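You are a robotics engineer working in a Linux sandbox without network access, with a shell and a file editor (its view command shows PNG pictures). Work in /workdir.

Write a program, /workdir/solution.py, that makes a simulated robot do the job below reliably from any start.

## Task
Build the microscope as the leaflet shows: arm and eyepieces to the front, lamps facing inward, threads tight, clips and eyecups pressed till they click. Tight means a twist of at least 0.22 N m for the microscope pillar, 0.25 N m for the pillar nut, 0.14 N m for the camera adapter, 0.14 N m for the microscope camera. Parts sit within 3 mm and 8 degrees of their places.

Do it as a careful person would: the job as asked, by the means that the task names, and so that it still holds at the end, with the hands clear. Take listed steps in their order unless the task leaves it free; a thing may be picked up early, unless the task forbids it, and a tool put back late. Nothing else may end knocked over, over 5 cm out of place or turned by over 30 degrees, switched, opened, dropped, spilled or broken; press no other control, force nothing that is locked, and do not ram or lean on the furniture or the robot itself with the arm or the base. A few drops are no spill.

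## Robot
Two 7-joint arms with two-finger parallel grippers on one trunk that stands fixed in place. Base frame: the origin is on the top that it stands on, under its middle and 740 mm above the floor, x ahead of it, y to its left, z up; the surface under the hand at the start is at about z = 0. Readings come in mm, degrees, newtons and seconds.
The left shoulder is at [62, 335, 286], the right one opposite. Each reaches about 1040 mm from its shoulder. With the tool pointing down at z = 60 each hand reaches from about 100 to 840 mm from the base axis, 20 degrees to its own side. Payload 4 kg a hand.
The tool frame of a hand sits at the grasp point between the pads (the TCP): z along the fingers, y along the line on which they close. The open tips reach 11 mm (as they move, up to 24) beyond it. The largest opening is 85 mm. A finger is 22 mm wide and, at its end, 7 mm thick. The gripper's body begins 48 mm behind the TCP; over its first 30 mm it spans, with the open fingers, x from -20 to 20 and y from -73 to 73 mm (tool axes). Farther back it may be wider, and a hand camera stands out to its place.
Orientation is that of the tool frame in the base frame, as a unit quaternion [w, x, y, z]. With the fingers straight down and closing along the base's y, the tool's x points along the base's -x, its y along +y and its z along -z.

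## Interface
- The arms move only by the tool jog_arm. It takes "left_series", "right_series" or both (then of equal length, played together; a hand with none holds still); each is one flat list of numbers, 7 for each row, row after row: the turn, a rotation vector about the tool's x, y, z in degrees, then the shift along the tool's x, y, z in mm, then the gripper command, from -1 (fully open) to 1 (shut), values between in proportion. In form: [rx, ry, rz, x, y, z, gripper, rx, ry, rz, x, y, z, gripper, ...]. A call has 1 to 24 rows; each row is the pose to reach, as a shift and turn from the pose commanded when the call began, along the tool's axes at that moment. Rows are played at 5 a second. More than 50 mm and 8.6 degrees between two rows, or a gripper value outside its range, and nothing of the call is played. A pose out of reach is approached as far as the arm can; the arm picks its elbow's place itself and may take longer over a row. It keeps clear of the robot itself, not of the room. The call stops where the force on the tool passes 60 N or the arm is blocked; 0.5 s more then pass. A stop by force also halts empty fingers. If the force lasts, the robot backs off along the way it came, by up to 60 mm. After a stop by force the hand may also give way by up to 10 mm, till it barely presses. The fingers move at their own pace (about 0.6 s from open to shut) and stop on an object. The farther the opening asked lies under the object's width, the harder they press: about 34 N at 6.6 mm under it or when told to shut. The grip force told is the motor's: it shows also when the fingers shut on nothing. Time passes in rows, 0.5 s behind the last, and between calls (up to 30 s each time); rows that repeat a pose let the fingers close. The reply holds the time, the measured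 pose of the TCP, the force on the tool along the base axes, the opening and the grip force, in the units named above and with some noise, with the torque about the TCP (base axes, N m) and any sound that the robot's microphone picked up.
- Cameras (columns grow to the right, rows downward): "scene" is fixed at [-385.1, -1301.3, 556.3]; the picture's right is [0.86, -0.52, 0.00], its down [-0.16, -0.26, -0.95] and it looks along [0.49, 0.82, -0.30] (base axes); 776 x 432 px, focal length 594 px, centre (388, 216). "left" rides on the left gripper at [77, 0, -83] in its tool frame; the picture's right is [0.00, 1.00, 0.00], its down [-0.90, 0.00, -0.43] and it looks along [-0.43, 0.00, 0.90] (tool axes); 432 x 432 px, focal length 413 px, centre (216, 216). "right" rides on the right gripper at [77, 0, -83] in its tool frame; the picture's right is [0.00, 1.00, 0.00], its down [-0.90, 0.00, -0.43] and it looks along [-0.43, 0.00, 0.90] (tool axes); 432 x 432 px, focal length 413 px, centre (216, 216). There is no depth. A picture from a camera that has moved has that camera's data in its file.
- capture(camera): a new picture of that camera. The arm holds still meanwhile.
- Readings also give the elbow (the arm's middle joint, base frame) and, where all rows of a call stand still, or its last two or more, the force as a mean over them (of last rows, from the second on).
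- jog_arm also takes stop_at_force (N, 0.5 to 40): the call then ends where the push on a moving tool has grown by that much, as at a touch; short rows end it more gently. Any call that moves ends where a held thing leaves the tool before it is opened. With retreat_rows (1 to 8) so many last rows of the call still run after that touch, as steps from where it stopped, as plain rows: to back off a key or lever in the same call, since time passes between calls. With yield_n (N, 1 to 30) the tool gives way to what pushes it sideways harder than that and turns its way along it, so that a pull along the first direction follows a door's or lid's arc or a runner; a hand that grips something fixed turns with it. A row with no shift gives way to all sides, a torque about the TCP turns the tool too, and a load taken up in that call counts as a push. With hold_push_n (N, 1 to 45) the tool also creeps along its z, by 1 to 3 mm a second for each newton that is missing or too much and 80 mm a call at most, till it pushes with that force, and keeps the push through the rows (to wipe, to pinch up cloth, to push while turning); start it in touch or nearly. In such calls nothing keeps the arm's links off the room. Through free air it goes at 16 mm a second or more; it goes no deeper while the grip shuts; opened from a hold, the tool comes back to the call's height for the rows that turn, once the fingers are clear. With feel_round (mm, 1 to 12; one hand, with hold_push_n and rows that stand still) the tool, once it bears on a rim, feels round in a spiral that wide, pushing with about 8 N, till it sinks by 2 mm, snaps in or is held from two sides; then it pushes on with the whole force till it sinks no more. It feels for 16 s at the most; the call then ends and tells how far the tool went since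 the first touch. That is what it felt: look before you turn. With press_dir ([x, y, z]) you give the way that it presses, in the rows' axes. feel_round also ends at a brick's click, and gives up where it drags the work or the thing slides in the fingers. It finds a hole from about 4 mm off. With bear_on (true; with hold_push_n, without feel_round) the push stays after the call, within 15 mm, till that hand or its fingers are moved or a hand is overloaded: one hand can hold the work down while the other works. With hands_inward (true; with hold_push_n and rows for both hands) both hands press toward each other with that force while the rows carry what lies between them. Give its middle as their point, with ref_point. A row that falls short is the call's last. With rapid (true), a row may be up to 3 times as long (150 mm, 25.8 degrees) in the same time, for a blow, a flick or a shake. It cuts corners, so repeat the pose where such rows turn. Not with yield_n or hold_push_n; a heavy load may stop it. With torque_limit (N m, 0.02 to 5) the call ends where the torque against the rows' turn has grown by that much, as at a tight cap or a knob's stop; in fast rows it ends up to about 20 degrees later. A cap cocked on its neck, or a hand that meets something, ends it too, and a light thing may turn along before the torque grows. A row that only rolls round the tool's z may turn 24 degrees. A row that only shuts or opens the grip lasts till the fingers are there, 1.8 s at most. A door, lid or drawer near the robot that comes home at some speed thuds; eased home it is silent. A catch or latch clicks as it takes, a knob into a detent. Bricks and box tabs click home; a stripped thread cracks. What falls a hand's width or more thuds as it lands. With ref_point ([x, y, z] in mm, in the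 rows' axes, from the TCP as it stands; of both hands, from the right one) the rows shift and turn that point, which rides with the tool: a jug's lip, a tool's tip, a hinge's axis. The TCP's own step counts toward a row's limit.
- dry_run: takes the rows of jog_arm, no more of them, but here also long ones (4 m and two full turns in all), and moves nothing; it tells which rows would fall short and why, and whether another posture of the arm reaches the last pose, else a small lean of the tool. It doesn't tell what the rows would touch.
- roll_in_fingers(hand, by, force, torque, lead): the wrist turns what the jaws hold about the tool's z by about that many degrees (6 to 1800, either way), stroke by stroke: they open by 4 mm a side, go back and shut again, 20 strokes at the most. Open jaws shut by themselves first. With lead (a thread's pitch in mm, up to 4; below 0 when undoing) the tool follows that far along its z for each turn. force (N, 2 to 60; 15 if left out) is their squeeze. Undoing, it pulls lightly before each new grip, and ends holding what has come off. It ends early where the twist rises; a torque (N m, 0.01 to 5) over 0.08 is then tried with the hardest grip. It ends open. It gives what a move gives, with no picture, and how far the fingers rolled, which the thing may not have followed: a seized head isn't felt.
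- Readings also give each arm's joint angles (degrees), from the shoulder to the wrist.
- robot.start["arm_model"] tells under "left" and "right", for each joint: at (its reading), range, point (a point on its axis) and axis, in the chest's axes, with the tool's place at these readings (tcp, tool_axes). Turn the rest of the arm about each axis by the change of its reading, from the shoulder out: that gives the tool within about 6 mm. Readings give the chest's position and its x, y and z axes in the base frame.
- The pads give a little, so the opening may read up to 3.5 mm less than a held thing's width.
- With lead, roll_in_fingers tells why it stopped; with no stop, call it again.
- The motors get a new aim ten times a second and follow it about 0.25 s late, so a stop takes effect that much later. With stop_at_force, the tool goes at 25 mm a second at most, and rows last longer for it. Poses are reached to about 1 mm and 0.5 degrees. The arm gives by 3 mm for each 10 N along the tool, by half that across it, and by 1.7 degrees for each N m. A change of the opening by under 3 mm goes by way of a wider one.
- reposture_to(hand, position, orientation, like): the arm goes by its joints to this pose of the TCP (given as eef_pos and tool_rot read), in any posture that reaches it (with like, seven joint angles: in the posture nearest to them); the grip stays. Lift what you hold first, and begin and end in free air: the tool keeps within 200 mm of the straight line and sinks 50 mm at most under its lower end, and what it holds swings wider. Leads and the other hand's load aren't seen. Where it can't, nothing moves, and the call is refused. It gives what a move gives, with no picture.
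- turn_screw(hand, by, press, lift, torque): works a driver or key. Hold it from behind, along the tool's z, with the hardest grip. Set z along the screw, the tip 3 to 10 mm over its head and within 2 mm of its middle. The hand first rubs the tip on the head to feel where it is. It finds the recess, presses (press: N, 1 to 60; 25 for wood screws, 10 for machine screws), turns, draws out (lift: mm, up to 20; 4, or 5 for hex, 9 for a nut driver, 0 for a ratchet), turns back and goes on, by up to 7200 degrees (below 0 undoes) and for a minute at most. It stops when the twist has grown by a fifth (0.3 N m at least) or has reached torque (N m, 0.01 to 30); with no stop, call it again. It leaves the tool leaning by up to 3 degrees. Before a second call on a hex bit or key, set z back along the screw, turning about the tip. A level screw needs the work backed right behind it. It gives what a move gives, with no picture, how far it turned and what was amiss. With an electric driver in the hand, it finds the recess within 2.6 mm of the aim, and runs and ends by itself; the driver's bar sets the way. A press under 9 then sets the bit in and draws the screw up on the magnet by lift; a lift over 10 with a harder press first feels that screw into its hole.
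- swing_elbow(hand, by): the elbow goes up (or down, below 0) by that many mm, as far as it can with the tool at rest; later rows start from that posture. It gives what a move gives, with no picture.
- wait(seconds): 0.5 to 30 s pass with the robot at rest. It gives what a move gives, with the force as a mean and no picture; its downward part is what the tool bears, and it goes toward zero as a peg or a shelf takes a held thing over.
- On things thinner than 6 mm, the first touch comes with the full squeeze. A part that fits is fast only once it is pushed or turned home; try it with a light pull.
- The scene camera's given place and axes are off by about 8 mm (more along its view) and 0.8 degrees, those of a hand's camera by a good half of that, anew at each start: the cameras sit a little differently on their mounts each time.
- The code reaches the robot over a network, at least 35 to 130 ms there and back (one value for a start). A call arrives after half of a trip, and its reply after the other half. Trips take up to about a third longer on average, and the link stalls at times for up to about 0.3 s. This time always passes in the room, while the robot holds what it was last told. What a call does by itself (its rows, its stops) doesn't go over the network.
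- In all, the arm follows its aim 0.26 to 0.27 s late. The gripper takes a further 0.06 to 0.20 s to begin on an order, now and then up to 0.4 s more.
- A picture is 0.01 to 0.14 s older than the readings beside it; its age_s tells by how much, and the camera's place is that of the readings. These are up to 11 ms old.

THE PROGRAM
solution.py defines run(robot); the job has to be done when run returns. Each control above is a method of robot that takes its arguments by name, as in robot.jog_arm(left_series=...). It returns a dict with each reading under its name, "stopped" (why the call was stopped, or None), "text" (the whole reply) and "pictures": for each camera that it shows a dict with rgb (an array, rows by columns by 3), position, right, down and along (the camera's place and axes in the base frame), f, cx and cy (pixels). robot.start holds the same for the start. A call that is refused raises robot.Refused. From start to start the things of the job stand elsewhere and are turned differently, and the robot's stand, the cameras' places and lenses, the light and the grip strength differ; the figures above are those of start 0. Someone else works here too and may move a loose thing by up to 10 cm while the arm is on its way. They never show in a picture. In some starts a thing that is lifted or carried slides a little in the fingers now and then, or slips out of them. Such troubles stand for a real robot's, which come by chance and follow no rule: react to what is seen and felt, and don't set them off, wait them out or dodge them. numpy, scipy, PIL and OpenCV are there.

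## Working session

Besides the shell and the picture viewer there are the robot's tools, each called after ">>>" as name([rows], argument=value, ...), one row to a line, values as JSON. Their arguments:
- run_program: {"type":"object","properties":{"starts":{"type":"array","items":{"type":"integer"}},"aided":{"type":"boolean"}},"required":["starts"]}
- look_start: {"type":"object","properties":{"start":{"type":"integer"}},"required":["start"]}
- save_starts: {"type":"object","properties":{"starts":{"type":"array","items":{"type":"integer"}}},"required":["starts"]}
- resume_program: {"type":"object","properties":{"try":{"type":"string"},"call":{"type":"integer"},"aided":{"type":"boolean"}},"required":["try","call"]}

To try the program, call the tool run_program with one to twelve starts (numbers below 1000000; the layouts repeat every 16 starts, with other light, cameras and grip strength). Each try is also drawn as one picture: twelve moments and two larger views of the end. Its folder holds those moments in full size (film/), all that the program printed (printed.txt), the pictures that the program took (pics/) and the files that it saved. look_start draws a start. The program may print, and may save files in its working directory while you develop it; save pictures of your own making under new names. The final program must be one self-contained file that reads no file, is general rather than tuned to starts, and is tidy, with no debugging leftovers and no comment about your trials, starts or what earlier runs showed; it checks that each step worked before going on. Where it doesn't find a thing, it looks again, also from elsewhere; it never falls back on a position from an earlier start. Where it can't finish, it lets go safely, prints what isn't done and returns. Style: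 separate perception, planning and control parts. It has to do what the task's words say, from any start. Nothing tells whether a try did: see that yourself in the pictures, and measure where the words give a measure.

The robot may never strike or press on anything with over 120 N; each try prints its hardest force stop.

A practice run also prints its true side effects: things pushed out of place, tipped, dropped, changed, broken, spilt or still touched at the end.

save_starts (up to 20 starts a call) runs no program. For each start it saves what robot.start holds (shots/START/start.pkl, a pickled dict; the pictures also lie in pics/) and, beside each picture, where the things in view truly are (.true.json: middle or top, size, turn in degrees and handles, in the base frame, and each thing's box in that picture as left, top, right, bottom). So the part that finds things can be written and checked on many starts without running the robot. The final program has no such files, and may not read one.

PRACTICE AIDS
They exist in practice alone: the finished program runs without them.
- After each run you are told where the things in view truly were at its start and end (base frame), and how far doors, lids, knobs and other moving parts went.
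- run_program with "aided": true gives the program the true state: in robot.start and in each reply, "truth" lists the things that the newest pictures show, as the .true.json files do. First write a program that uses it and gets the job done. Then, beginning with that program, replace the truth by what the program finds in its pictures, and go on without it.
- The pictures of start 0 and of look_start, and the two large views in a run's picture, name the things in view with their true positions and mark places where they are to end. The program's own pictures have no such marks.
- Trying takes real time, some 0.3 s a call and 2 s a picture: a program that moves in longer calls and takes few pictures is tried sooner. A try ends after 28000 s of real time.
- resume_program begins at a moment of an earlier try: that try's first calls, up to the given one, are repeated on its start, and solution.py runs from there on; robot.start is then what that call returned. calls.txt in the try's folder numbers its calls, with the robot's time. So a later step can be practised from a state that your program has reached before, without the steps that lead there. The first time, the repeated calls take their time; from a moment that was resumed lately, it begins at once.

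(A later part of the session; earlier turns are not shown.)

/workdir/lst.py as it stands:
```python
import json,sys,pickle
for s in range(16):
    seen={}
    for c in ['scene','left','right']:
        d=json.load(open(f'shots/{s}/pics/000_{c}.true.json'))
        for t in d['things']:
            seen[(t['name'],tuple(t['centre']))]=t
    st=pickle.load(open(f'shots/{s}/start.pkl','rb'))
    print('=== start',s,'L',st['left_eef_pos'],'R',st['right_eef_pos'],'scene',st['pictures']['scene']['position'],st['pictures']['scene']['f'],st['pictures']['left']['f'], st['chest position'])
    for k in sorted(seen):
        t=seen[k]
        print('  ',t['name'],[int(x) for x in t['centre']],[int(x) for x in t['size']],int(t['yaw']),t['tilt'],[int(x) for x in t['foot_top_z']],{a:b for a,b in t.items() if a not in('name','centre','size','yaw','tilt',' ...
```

View /workdir/tmp/scenes0.png

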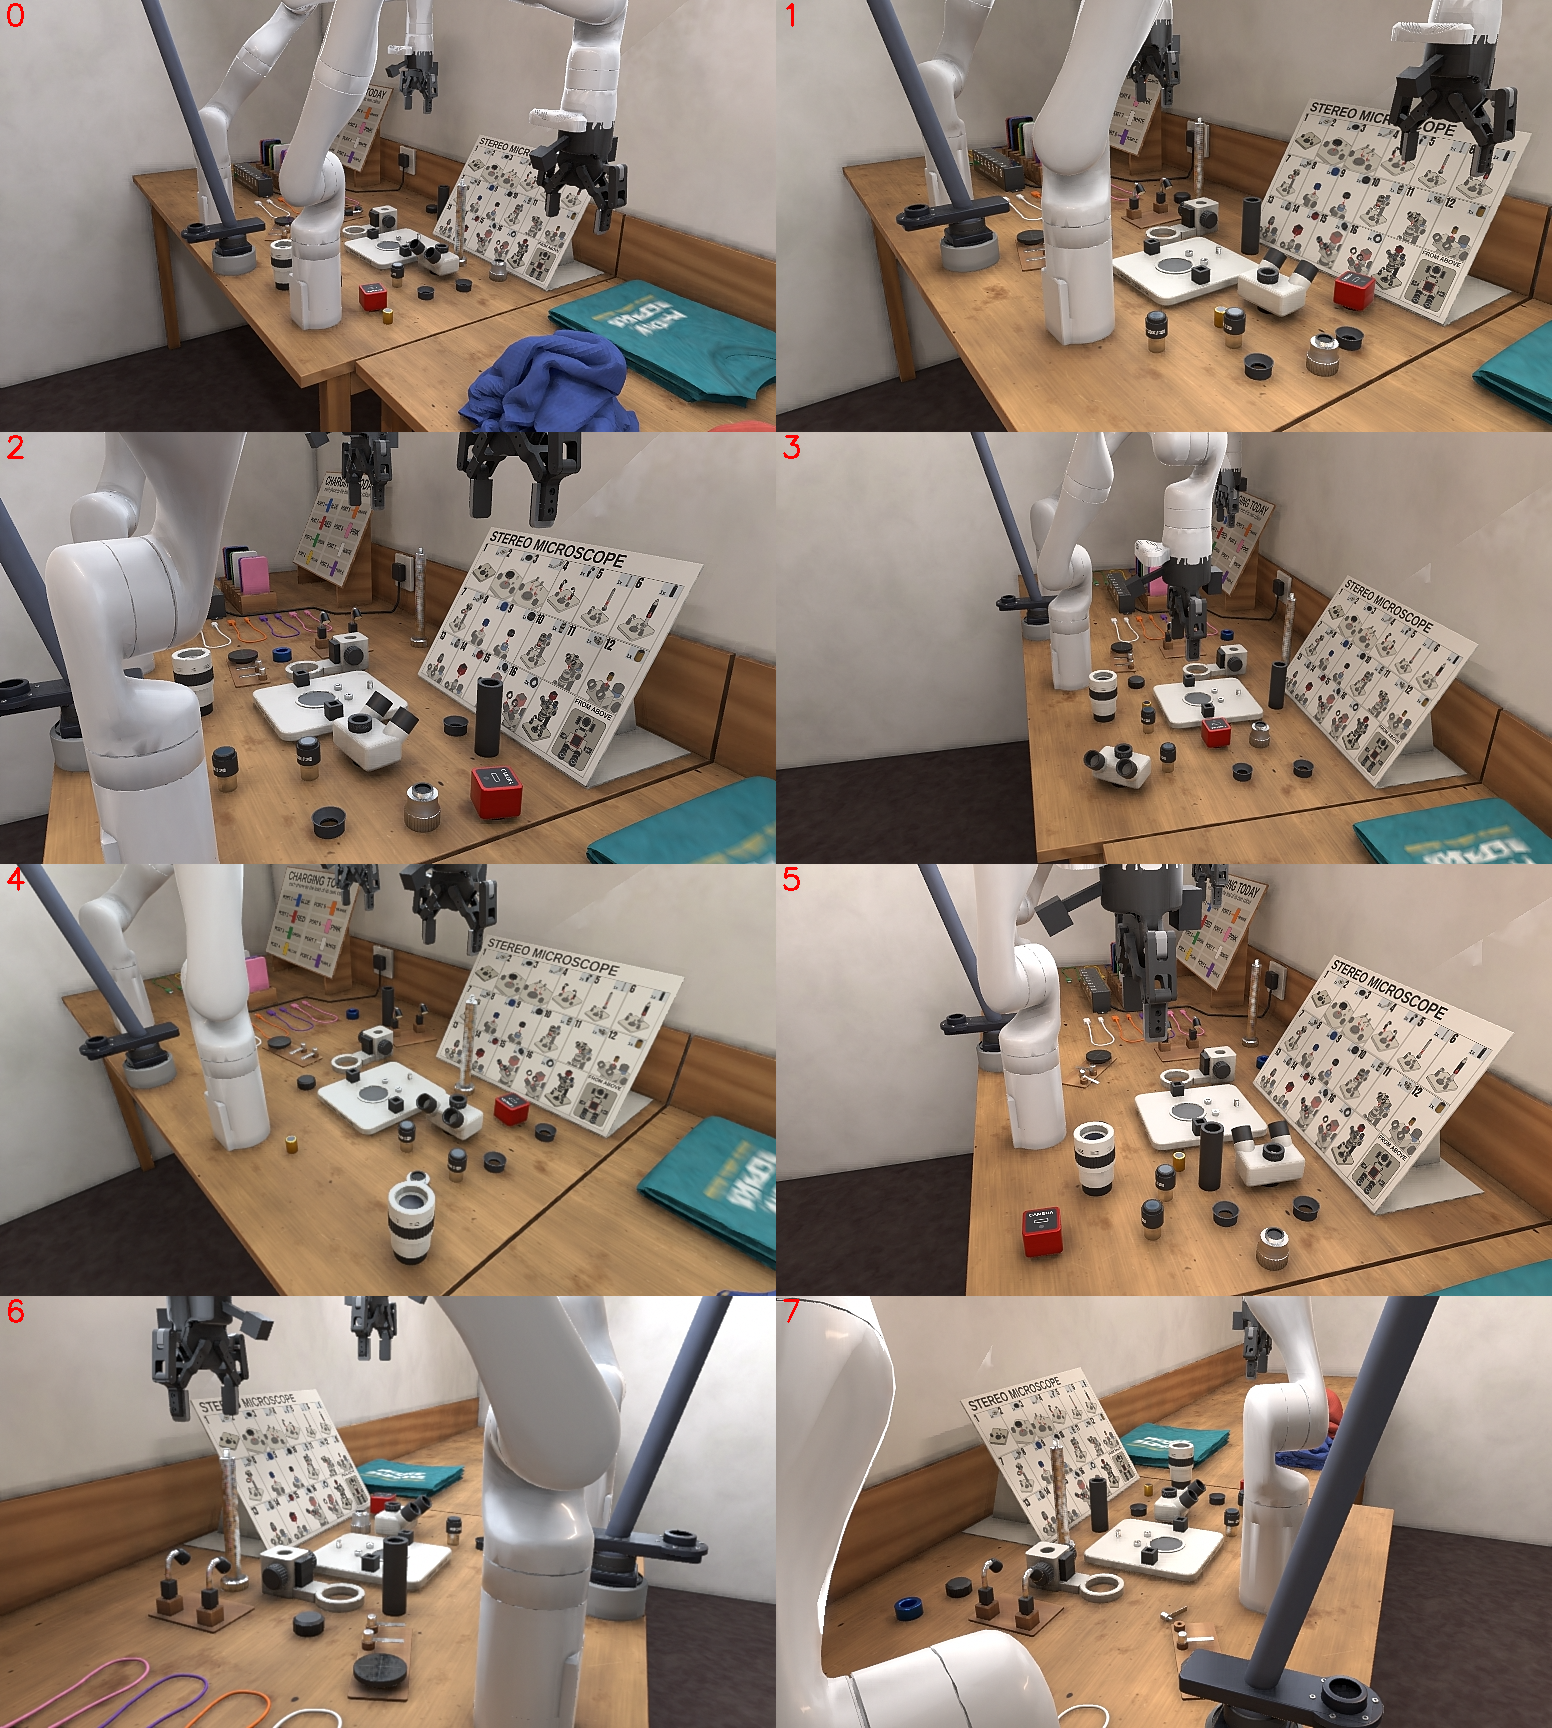

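View /workdir/tmp/scenes1.png

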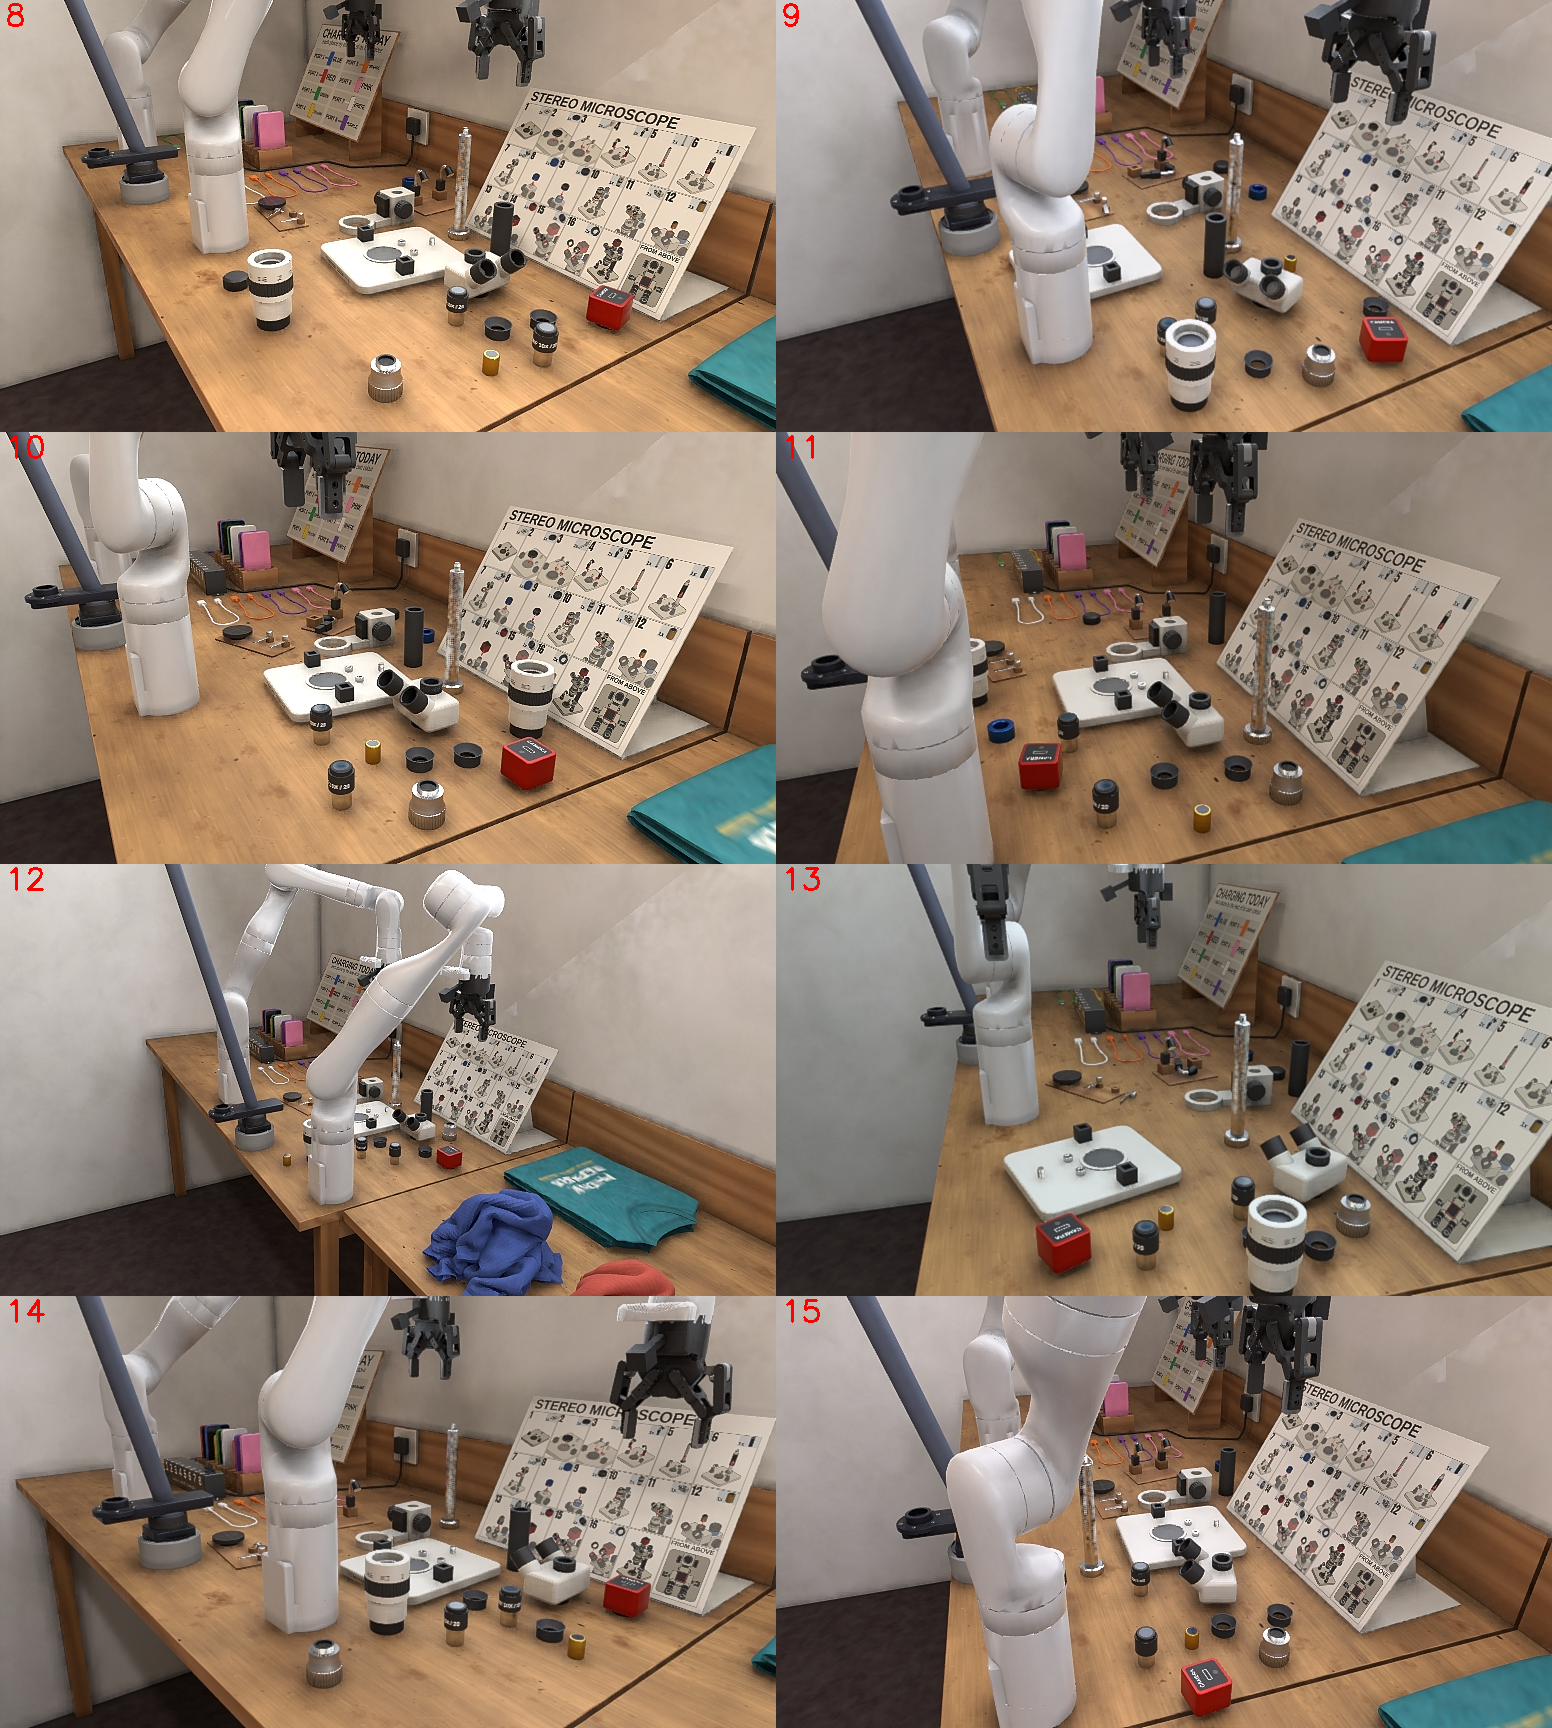

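```bash
cd /workdir; cat > devlib.py <<'E'
import numpy as np, cv2, pickle
from scipy.spatial.transform import Rotation as Rot
def q2R(q): return Rot.from_quat([q[1],q[2],q[3],q[0]]).as_matrix()
def R2q(R):
    q=Rot.from_matrix(R).as_quat(); return [float(q[3]),float(q[0]),float(q[1]),float(q[2])]
def Rz(d): return Rot.from_euler('z',d,degrees=True).as_matrix()
def Ry(d): return Rot.from_euler('y',d,degrees=True).as_matrix()
def Rx(d): return Rot.from_euler('x',d,degrees=True).as_matrix()
DOWN=np.diag([-1.,1,-1])
CAMP=np.array([77.,0,-83]); CAMR=np.array([[0,1,0],[-0.9028,0,-0.43],[-0.43,0,0.9028]]).T
class Dev:
    def __init__(s,robot):
        s.r=robot; s.last=robot.start; s.grip={'left':-1,'right':-1}; s.n=0; s.shots=[]
    def pose(s,h): return np.array(s.last[h+'_eef_pos'],float),q2R(s.last[h+'_tool_rot'])
    def jog(s,h,rows,**k):
        s.last=s.r.jog_arm(**{h+'_series':[float(x) for r in rows for x in r]},**k); return s.last
    def move(s,h,p,R=None,g=None,step=45,rstep=8,**k):
        if g is not None: s.grip[h]=g
        for it in range(6):
            p0,R0=s.pose(h)
            R1=R0 if R is None else R
            d=R0.T@(np.array(p,float)-p0); rv=Rot.from_matrix(R0.T@R1).as_rotvec(degrees=True)
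            n=max(1,int(np.ceil(max(np.linalg.norm(d)/step,np.linalg.norm(rv)/rstep))))
            m=min(n,24)
            r=s.jog(h,[[*(rv*(i+1)/n),*(d*(i+1)/n),s.grip[h]] for i in range(m)],**k)
            if r['stopped']: print('stopped',r['stopped']); return r
            if m==n: break
        return r
    def look(s,h,eye,target,up=(0,0,1)):
        z=np.array(target,float)-eye; z/=np.linalg.norm(z)
        y=-np.array(up,float); y-=z*(y@z); y/=np.linalg.norm(y); x=np.cross(y,z)
        R=np.c_[x,y,z]@CAMR.T
        return s.move(h,np.array(eye,float)-R@CAMP,R)
    def cap(s,c,name=None):
        r=s.r.capture(camera=c); 
        p=r['pictures'][c]
        s.shots.append(dict(name=name,cam=c,pic=p,truth=r.get('truth'),pose=s.pose(c) if c!='scene' else None))
        if name: cv2.imwrite(name+'.png',p['rgb'][...,::-1])
        return r
    def save(s): pickle.dump(s.shots,open('shots.pkl','wb'))
E
cat > mk.sh <<'E'
#!/bin/bash
cat devlib.py $1 > solution.py
E
chmod +x mk.sh
cat > e1.py <<'E'
def run(robot):
    d=Dev(robot); h='right'
    r=d.move(h,[330,-450,330],DOWN); print(r['text']); print(r.keys())
    d.look(h,[200,-430,360],[560,-430,120],up=(-1,0,-1))
    r=d.cap(h,'leaf'); print(r['text']); print(r.keys())
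    d.look(h,[240,-300,360],[560,-400,120],up=(-1,0,-1))
    r=d.cap(h,'leaf2')
    d.save()
E
./mk.sh e1.py
```

```text
(no output)
```

>>> run_program(starts=[1], aided=true)

```text
start 1: the program ran to its end; ended at 7 s after 5 calls; force stops 0; side effects: none; picture: runs/003_start1/film.png
truly, at the start (base frame, mm): microscope base middle [288.0, -266.0, 21.0], turned -90.0 degrees; stage disc middle [124.0, 14.0, 16.0], turned -106.0 degrees; side lamp middle [363.0, 8.0, 45.0], turned -90.0 degrees; side lamp middle [433.0, 8.0, 45.0], turned -90.0 degrees; riser sleeve middle [446.0, -258.0, 52.0], turned 17.0 degrees; focus arm middle [391.0, -113.0, 30.0], turned -90.0 degrees; viewing head middle [338.0, -441.0, 40.0], turned 94.0 degrees; relay lens middle [228.0, -439.0, 13.0], turned 138.0 degrees; eyepiece middle [116.0, -439.0, 26.0], turned -63.0 degrees; eyepiece middle [209.0, -490.0, 26.0], turned -127.0 degrees; stage clip middle [107.0, -52.0, 17.0], turned -106.0 degrees; stage clip middle [95.0, -93.0, 17.0], turned -106.0 degrees; microscope pillar middle [518.0, -4.0, 106.0], turned 166.0 degrees; pillar nut middle [520.0, 63.0, 10.0], turned 172.0 degrees; camera adapter middle [266.0, -597.0, 22.0], turned -114.0 degrees; microscope camera middle [434.0, -508.0, 23.0], turned 15.0 degrees
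truly, at the end (base frame, mm): microscope base middle [288.0, -266.0, 21.0], turned -90.0 degrees; stage disc middle [124.0, 14.0, 16.0], turned -106.0 degrees; side lamp middle [363.0, 8.0, 45.0], turned -90.0 degrees; side lamp middle [433.0, 8.0, 45.0], turned -90.0 degrees; riser sleeve middle [446.0, -258.0, 52.0], turned 17.0 degrees; focus arm middle [391.0, -113.0, 30.0], turned -90.0 degrees; viewing head middle [338.0, -441.0, 40.0], turned 94.0 degrees; relay lens middle [228.0, -439.0, 13.0], turned 138.0 degrees; eyepiece middle [116.0, -439.0, 26.0], turned -63.0 degrees; eyepiece middle [209.0, -490.0, 26.0], turned -127.0 degrees; stage clip middle [107.0, -52.0, 17.0], turned -106.0 degrees; stage clip middle [95.0, -93.0, 17.0], turned -106.0 degrees; microscope pillar middle [518.0, -4.0, 106.0], turned 166.0 degrees; pillar nut middle [520.0, 63.0, 10.0], turned 172.0 degrees; camera adapter middle [266.0, -597.0, 22.0], turned -114.0 degrees; microscope camera middle [434.0, -508.0, 23.0], turned 15.0 degrees
time: 2.4
left_eef_pos: [374.0, -41.3, 267.3]
left_tool_rot: [0.0, 0.0, 1.0, 0.0]
left_ft_force: [-0.6, -1.3, 0.7]
left_torque: [0.02, 0.0, 0.0]
left_width: 85.4
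left_finger_force: 0.0
left_joint angles: [38.3, 27.3, -18.1, 79.7, 8.5, 74.3, 123.1]
left_elbow: [212.3, 215.1, 660.6]
right_eef_pos: [329.6, -450.2, 329.9]
right_tool_rot: [0.0, 0.0, 1.0, 0.0]
right_ft_force: [0.7, -0.3, 0.3]
right_torque: [0.03, 0.0, -0.01]
right_width: 85.4
right_finger_force: 0.0
right_joint angles: [-16.9, -1.8, 7.1, 104.1, 0.2, 77.8, -156.0]
right_elbow: [47.0, -331.7, 706.2]
right joints allow a turn about the tool's z of: [20.0, -330.0]
chest position: [0.1, 0.1, 285.7]
chest axes: [[1.0, 0.0, 0.0], [0.0, 1.0, 0.0], [0.0, 0.0, 1.0]]
dict_keys(['stopped', 'text', 'time', 'left_eef_pos', 'left_tool_rot', 'left_ft_force', 'left_torque', 'left_width', 'left_finger_force', 'left_joint angles', 'left_elbow', 'right_eef_pos', 'right_tool_rot', 'right_ft_force', 'right_torque', 'right_width', 'right_finger_force', 'right_joint angles', 'right_elbow', "right joints allow a turn about the tool's z of", 'chest position', 'chest axes', 'truth', 'pictures'])
taken
dict_keys(['stopped', 'text', 'taken', 'truth', 'pictures'])
```

```bash
cd /workdir; ls -R runs/003_start1 | head -50; cat runs/003_start1/calls.txt | cut -c1-200; python3 -c "
import cv2,numpy as np
a=[cv2.imread('runs/003_start1/'+n+'.png') for n in ['leaf','leaf2']]
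cv2.imwrite('tmp/a.png',np.hstack(a)[::-1,::-1])
"
```

```text
runs/003_start1:
calls.txt
film
film.png
leaf.png
leaf2.png
pics
printed.txt
shots.pkl
solution.py

runs/003_start1/film:
00_0s.png
01_0s.png
02_0s.png
03_7s.png
04_7s.png
05_7s.png
06_7s.png
07_7s.png
08_7s.png
09_7s.png
10_7s.png
11_7s.png

runs/003_start1/pics:
000_left.json
000_left.png
000_right.json
000_right.png
000_scene.json
000_scene.png
003_right.json
003_right.png
006_right.json
006_right.png
1 2.4 s jog_arm
2 4.0 s jog_arm
3 4.1 s capture
4 6.5 s jog_arm
5 6.6 s capture
```

View /workdir/tmp/a.png

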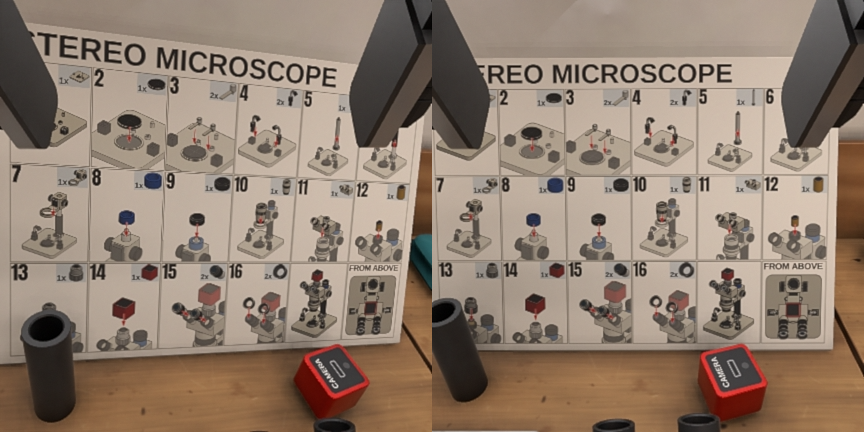

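```bash
cd /workdir; cat >> devlib.py <<'E'
def ray(p,u,v):
    d=np.array(p['along'])+(u-p['cx'])/p['f']*np.array(p['right'])+(v-p['cy'])/p['f']*np.array(p['down']); return np.array(p['position'],float),d/np.linalg.norm(d)
def onz(p,u,v,z=0):
    o,d=ray(p,u,v); return o+d*(z-o[2])/d[2]
def tri(obs):
    A=np.zeros((3,3));b=np.zeros(3)
    for p,u,v in obs:
        o,d=ray(p,u,v); M=np.eye(3)-np.outer(d,d); A+=M;b+=M@o
    return np.linalg.solve(A,b)
def proj(p,X):
    X=np.asarray(X,float)-p['position']; z=X@p['along']
    return np.stack([p['cx']+p['f']*(X@p['right'])/z,p['cy']+p['f']*(X@p['down'])/z],-1)
E
python3 -c "
from devlib import *
S=pickle.load(open('runs/003_start1/shots.pkl','rb'))
a,b=S[0]['pic'],S[1]['pic']
f=lambda u,v:(431-u,431-v)
print(onz(b,*f(401,349)),onz(a,*f(399,345)),onz(a,*f(0,364)))
print(tri([(a,*f(337,88)),(b,*f(731-432,83))]),tri([(a,*f(98,78)),(b,*f(503-432,97))]),tri([(a,*f(372,305)),(b,*f(793-432,308))]),tri([(a,*f(18,272)),(b,*f(441-432,272))]))
"
```

```text
[ 475.08327305 -625.46898772    0.        ] [ 490.13474826 -627.28655737    0.        ] [ 466.25687956 -211.4403558     0.        ]
[1097.45879684 -695.15465464   90.74454354] [ 701.89854013 -270.52287416  197.17246152] [ 552.0388736  -619.18939704  -11.64112061] [ 563.38161502 -201.25460292   37.71964279]
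```

```bash
cd /workdir; cat > e1.py <<'E'
def run(robot):
    d=Dev(robot); h='right'
    d.move('left',[374,150,330])
    r=d.move(h,[330,-450,330],DOWN)
    for i,(x,z,n) in enumerate([(580,205,(-0.85,0,0.5)),(540,128,(-0.8,0,0.6)),(497,50,(-0.7,0,0.7))]):
        ys=[-270,-345,-420,-495,-570]
        for j in (range(5) if i%2==0 else range(4,-1,-1)):
            t=np.array([x,ys[j],z]); 
            d.look(h,t+np.array(n)*165,t,up=(-1,0,-1))
            d.cap(h,f'leaf{i}{j}')
    d.save()
E
./mk.sh e1.py
```

```text
(no output)
```

>>> run_program(starts=[1], aided=true)

```text
start 1: the program ran to its end; ended at 25 s after 32 calls; force stops 0; side effects: none; picture: runs/004_start1/film.png
truly, at the start (base frame, mm): microscope base middle [288.0, -266.0, 21.0], turned -90.0 degrees; stage disc middle [124.0, 14.0, 16.0], turned -106.0 degrees; side lamp middle [363.0, 8.0, 45.0], turned -90.0 degrees; side lamp middle [433.0, 8.0, 45.0], turned -90.0 degrees; riser sleeve middle [446.0, -258.0, 52.0], turned 17.0 degrees; focus arm middle [391.0, -113.0, 30.0], turned -90.0 degrees; viewing head middle [338.0, -441.0, 40.0], turned 94.0 degrees; relay lens middle [228.0, -439.0, 13.0], turned 138.0 degrees; eyepiece middle [116.0, -439.0, 26.0], turned -63.0 degrees; eyepiece middle [209.0, -490.0, 26.0], turned -127.0 degrees; stage clip middle [107.0, -52.0, 17.0], turned -106.0 degrees; stage clip middle [95.0, -93.0, 17.0], turned -106.0 degrees; microscope pillar middle [518.0, -4.0, 106.0], turned 166.0 degrees; pillar nut middle [520.0, 63.0, 10.0], turned 172.0 degrees; camera adapter middle [266.0, -597.0, 22.0], turned -114.0 degrees; microscope camera middle [434.0, -508.0, 23.0], turned 15.0 degrees
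truly, at the end (base frame, mm): microscope base middle [288.0, -266.0, 21.0], turned -90.0 degrees; stage disc middle [124.0, 14.0, 16.0], turned -106.0 degrees; side lamp middle [363.0, 8.0, 45.0], turned -90.0 degrees; side lamp middle [433.0, 8.0, 45.0], turned -90.0 degrees; riser sleeve middle [446.0, -258.0, 52.0], turned 17.0 degrees; focus arm middle [391.0, -113.0, 30.0], turned -90.0 degrees; viewing head middle [338.0, -441.0, 40.0], turned 94.0 degrees; relay lens middle [228.0, -439.0, 13.0], turned 138.0 degrees; eyepiece middle [116.0, -439.0, 26.0], turned -63.0 degrees; eyepiece middle [209.0, -490.0, 26.0], turned -127.0 degrees; stage clip middle [107.0, -52.0, 17.0], turned -106.0 degrees; stage clip middle [95.0, -93.0, 17.0], turned -106.0 degrees; microscope pillar middle [518.0, -4.0, 106.0], turned 166.0 degrees; pillar nut middle [520.0, 63.0, 10.0], turned 172.0 degrees; camera adapter middle [266.0, -597.0, 22.0], turned -114.0 degrees; microscope camera middle [434.0, -508.0, 23.0], turned 15.0 degrees
```

```bash
cd /workdir; python3 -c "
import cv2,numpy as np
for i in range(3):
    a=[cv2.resize(cv2.imread(f'runs/004_start1/leaf{i}{j}.png')[::-1,::-1][90:360,30:402],None,fx=2,fy=2,interpolation=cv2.INTER_CUBIC) for j in [0,1,3,4]]
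    cv2.imwrite(f'tmp/leaf{i}.png',np.vstack([np.hstack(a[:2]),np.hstack(a[2:])]))
"
```

```text
(no output)
```

View /workdir/tmp/leaf0.png

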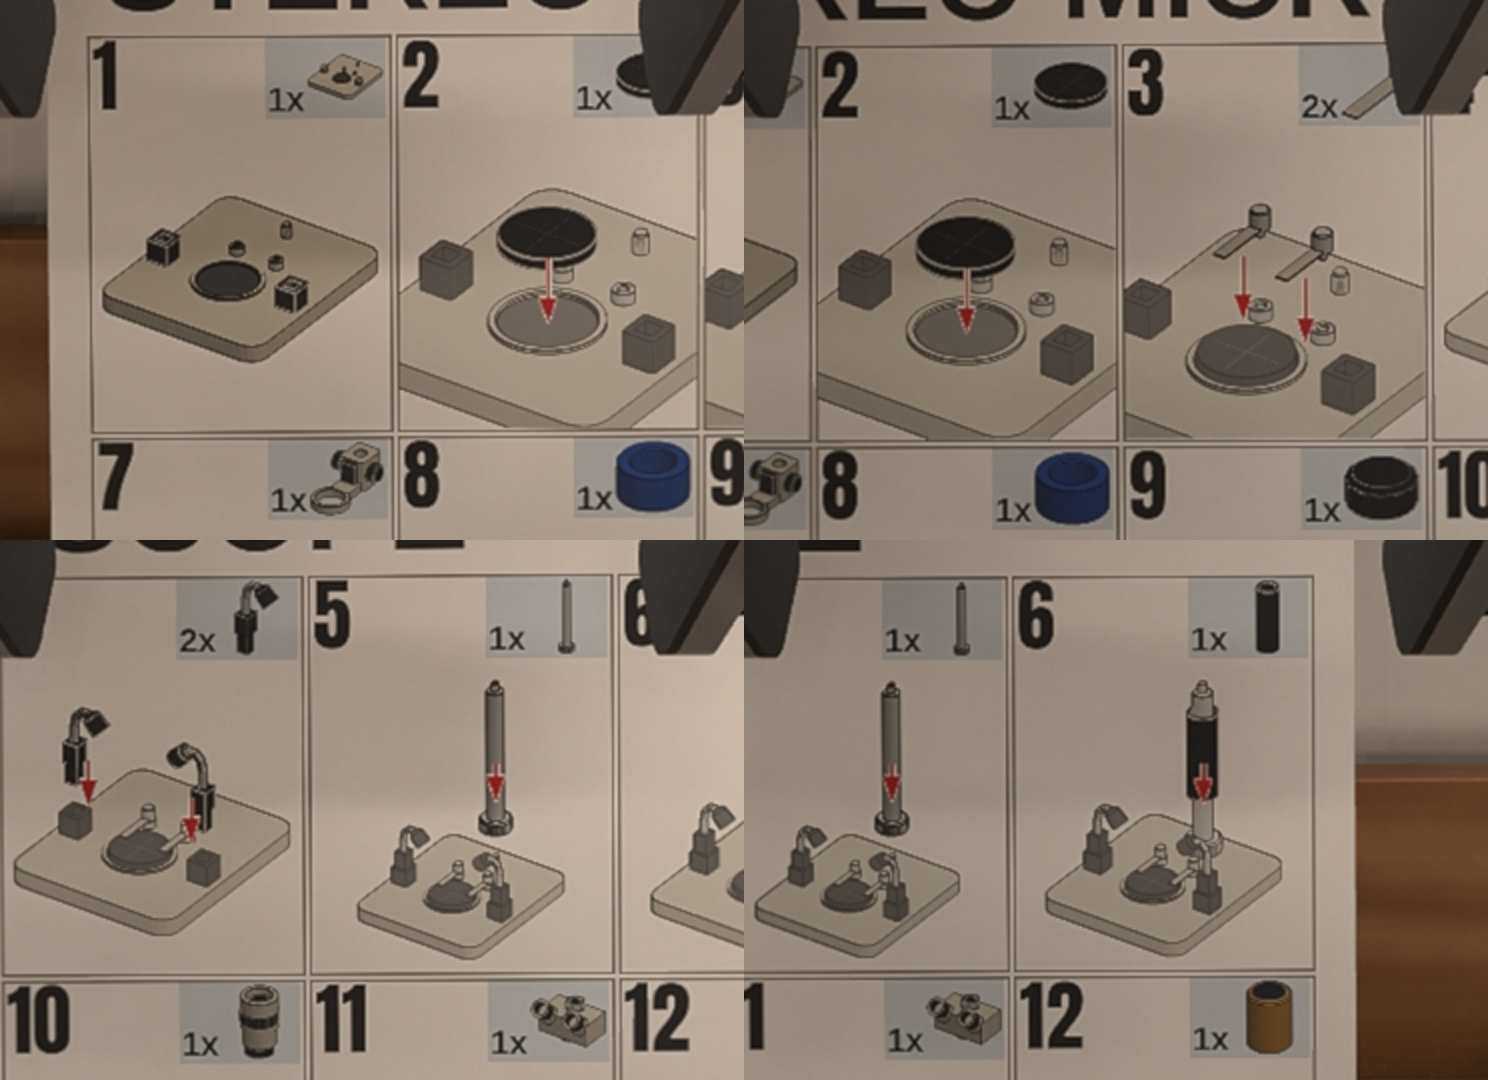

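View /workdir/tmp/leaf1.png

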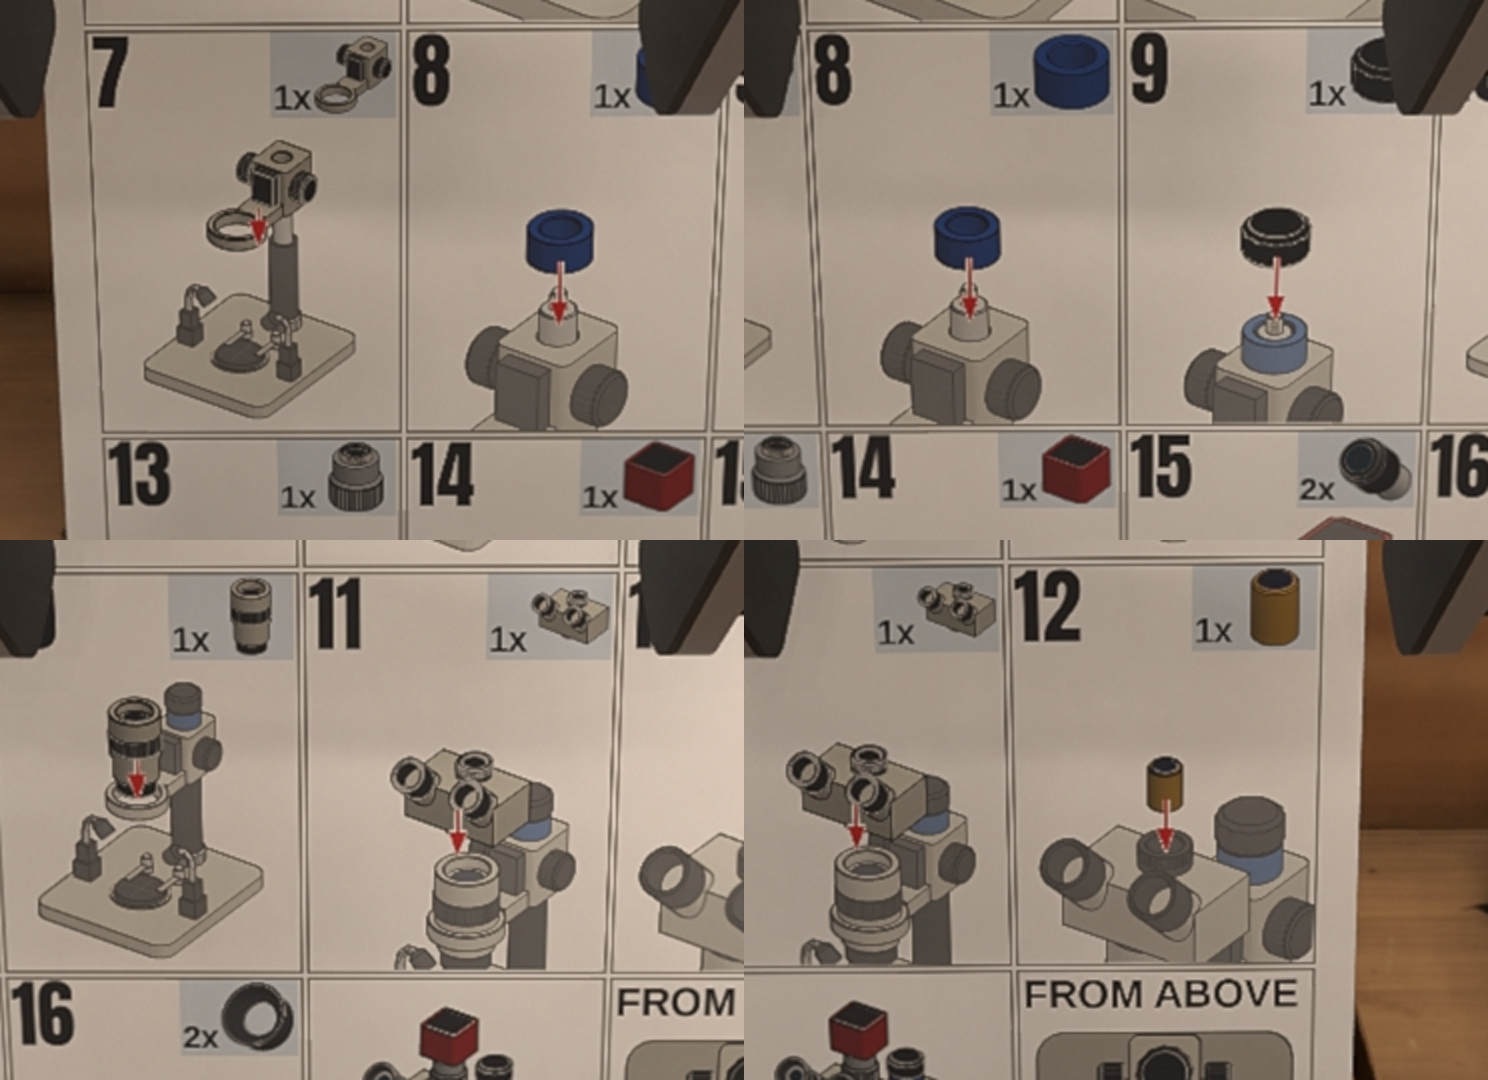

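View /workdir/tmp/leaf2.png

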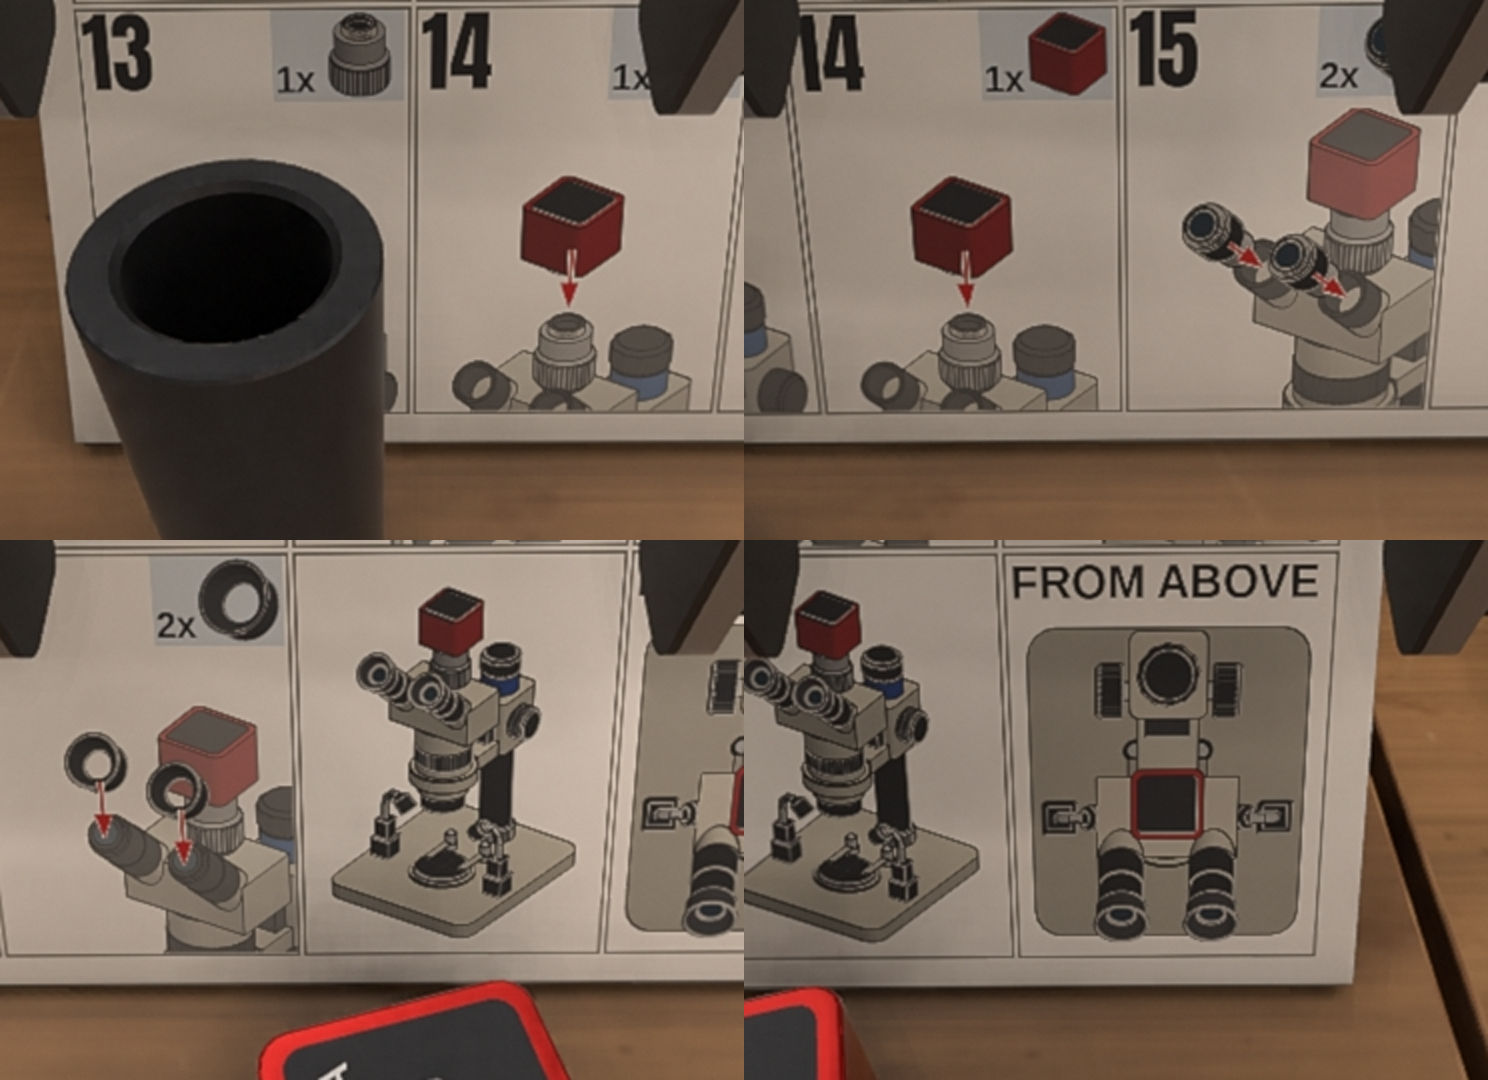

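```bash
cd /workdir
python3 -c "
from devlib import *
S=pickle.load(open('runs/004_start1/shots.pkl','rb'))
for s in S[:1]+S[-1:]:
    t=s['truth']; print(type(t)); print(t); print(s['pose'],{k:v for k,v in s['pic'].items() if k!='rgb'})
"
```

```text
<class 'list'>
[{'name': 'microscope base', 'centre': [288.0, -266.0, 21.0], 'size': [180.0, 210.0, 42.0], 'yaw': -90.0, 'tilt': 0, 'foot_top_z': [0.0, 42.0]}, {'name': 'stage disc', 'centre': [124.0, 14.0, 16.0], 'size': [58.0, 58.0, 8.0], 'yaw': -106.0, 'tilt': 0, 'foot_top_z': [12.0, 20.0]}, {'name': 'side lamp', 'centre': [363.0, 8.0, 45.0], 'size': [45.0, 19.0, 84.0], 'yaw': -90.0, 'tilt': 3, 'foot_top_z': [3.0, 88.0]}, {'name': 'side lamp', 'centre': [433.0, 8.0, 45.0], 'size': [45.0, 19.0, 84.0], 'yaw': -90.0, 'tilt': 3, 'foot_top_z': [3.0, 88.0]}, {'name': 'riser sleeve', 'centre': [446.0, -258.0, 52.0], 'size': [34.0, 34.0, 104.0], 'yaw': 17.0, 'tilt': 0, 'foot_top_z': [0.0, 104.0]}, {'name': 'focus arm', 'centre': [391.0, -113.0, 30.0], 'size': [94.0, 158.0, 60.0], 'yaw': -90.0, 'tilt': 0, 'foot_top_z': [0.0, 60.0]}, {'name': 'viewing head', 'centre': [338.0, -441.0, 40.0], 'size': [94.0, 88.0, 81.0], 'yaw': 94.0, 'tilt': 0, 'foot_top_z': [0.0, 81.0]}, {'name': 'relay lens', 'centre': [228.0, -439.0, 13.0], 'size': [20.0, 20.0, 26.0], 'yaw': 138.0, 'tilt': 0, 'foot_top_z': [0.0, 26.0]}, {'name': 'eyepiece', 'centre': [116.0, -439.0, 26.0], 'size': [30.0, 30.0, 52.0], 'yaw': -63.0, 'tilt': 0, 'foot_top_z': [0.0, 52.0]}, {'name': 'eyepiece', 'centre': [209.0, -490.0, 26.0], 'size': [30.0, 30.0, 52.0], 'yaw': -127.0, 'tilt': 0, 'foot_top_z': [0.0, 52.0]}, {'name': 'stage clip', 'centre': [107.0, -52.0, 17.0], 'size': [12.0, 48.0, 19.0], 'yaw': -106.0, 'tilt': 0, 'foot_top_z': [7.0, 26.0]}, {'name': 'stage clip', 'centre':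 [95.0, -93.0, 17.0], 'size': [12.0, 48.0, 19.0], 'yaw': -106.0, 'tilt': 0, 'foot_top_z': [7.0, 26.0]}, {'name': 'microscope pillar', 'centre': [518.0, -4.0, 106.0], 'size': [41.0, 41.0, 211.0], 'yaw': 166.0, 'tilt': 0, 'foot_top_z': [0.0, 211.0]}, {'name': 'pillar nut', 'centre': [520.0, 63.0, 10.0], 'size': [40.0, 40.0, 20.0], 'yaw': 172.0, 'tilt': 0, 'foot_top_z': [0.0, 20.0]}, {'name': 'camera adapter', 'centre': [266.0, -597.0, 22.0], 'size': [40.0, 40.0, 44.0], 'yaw': -114.0, 'tilt': 0, 'foot_top_z': [0.0, 44.0]}, {'name': 'microscope camera', 'centre': [434.0, -508.0, 23.0], 'size': [48.0, 48.0, 45.0], 'yaw': 15.0, 'tilt': 0, 'foot_top_z': [0.0, 45.0]}]
(array([ 550.1, -272.8,  261.9]), array([[-0.83526887,  0.00746887,  0.54979098],
       [ 0.00402539,  0.99996401, -0.00746887],
       [-0.54982698, -0.00402539, -0.83526887]])) {'position': array([ 439.7, -271.6,  289.5]), 'right': array([ 0.0069,  1.    , -0.002 ]), 'down': array([ 0.5161, -0.0018,  0.8565]), 'along': array([ 0.8565, -0.0069, -0.5161]), 'f': 413.3, 'cx': 216.0, 'cy': 216.0, 'age_s': 0.017}
<class 'list'>
[{'name': 'microscope base', 'centre': [288.0, -266.0, 21.0], 'size': [180.0, 210.0, 42.0], 'yaw': -90.0, 'tilt': 0, 'foot_top_z': [0.0, 42.0]}, {'name': 'stage disc', 'centre': [124.0, 14.0, 16.0], 'size': [58.0, 58.0, 8.0], 'yaw': -106.0, 'tilt': 0, 'foot_top_z': [12.0, 20.0]}, {'name': 'side lamp', 'centre': [363.0, 8.0, 45.0], 'size': [45.0, 19.0, 84.0], 'yaw': -90.0, 'tilt': 3, 'foot_top_z': [3.0, 88.0]}, {'name': 'side lamp', 'centre': [433.0, 8.0, 45.0], 'size': [45.0, 19.0, 84.0], 'yaw': -90.0, 'tilt': 3, 'foot_top_z': [3.0, 88.0]}, {'name': 'riser sleeve', 'centre': [446.0, -258.0, 52.0], 'size': [34.0, 34.0, 104.0], 'yaw': 17.0, 'tilt': 0, 'foot_top_z': [0.0, 104.0]}, {'name': 'focus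 arm', 'centre': [391.0, -113.0, 30.0], 'size': [94.0, 158.0, 60.0], 'yaw': -90.0, 'tilt': 0, 'foot_top_z': [0.0, 60.0]}, {'name': 'viewing head', 'centre': [338.0, -441.0, 40.0], 'size': [94.0, 88.0, 81.0], 'yaw': 94.0, 'tilt': 0, 'foot_top_z': [0.0, 81.0]}, {'name': 'relay lens', 'centre': [228.0, -439.0, 13.0], 'size': [20.0, 20.0, 26.0], 'yaw': 138.0, 'tilt': 0, 'foot_top_z': [0.0, 26.0]}, {'name': 'eyepiece', 'centre': [116.0, -439.0, 26.0], 'size': [30.0, 30.0, 52.0], 'yaw': -63.0, 'tilt': 0, 'foot_top_z': [0.0, 52.0]}, {'name': 'eyepiece', 'centre': [209.0, -490.0, 26.0], 'size': [30.0, 30.0, 52.0], 'yaw': -127.0, 'tilt': 0, 'foot_top_z': [0.0, 52.0]}, {'name': 'stage clip', 'centre': [107.0, -52.0, 17.0], 'size': [12.0, 48.0, 19.0], 'yaw': -106.0, 'tilt': 0, 'foot_top_z': [7.0, 26.0]}, {'name': 'stage clip', 'centre': [95.0, -93.0, 17.0], 'size': [12.0, 48.0, 19.0], 'yaw': -106.0, 'tilt': 0, 'foot_top_z': [7.0, 26.0]}, {'name': 'microscope pillar', 'centre': [518.0, -4.0, 106.0], 'size': [41.0, 41.0, 211.0], 'yaw': 166.0, 'tilt': 0, 'foot_top_z': [0.0, 211.0]}, {'name': 'pillar nut', 'centre': [520.0, 63.0, 10.0], 'size': [40.0, 40.0, 20.0], 'yaw': 172.0, 'tilt': 0, 'foot_top_z': [0.0, 20.0]}, {'name': 'camera adapter', 'centre': [266.0, -597.0, 22.0], 'size': [40.0, 40.0, 44.0], 'yaw': -114.0, 'tilt': 0, 'foot_top_z': [0.0, 44.0]}, {'name': 'microscope camera', 'centre': [434.0, -508.0, 23.0], 'size': [48.0, 48.0, 45.0], 'yaw': 15.0, 'tilt': 0, 'foot_top_z': [0.0, 45.0]}]
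(array([ 482.8, -569.4,  114.2]), array([[-9.42913443e-01,  3.94100090e-03,  3.33014576e-01],
       [ 3.94100090e-03,  9.99992006e-01, -6.75485955e-04],
       [-3.33014576e-01,  6.75485955e-04, -9.42921437e-01]])) {'position': array([ 382.3, -568.7,  167. ]), 'right': array([ 4.2e-03,  1.0e+00, -5.0e-04]), 'down': array([ 0.7085, -0.0027,  0.7056]), 'along': array([ 0.7056, -0.0032, -0.7085]), 'f': 413.3, 'cx': 216.0, 'cy': 216.0, 'age_s': 0.025}
```

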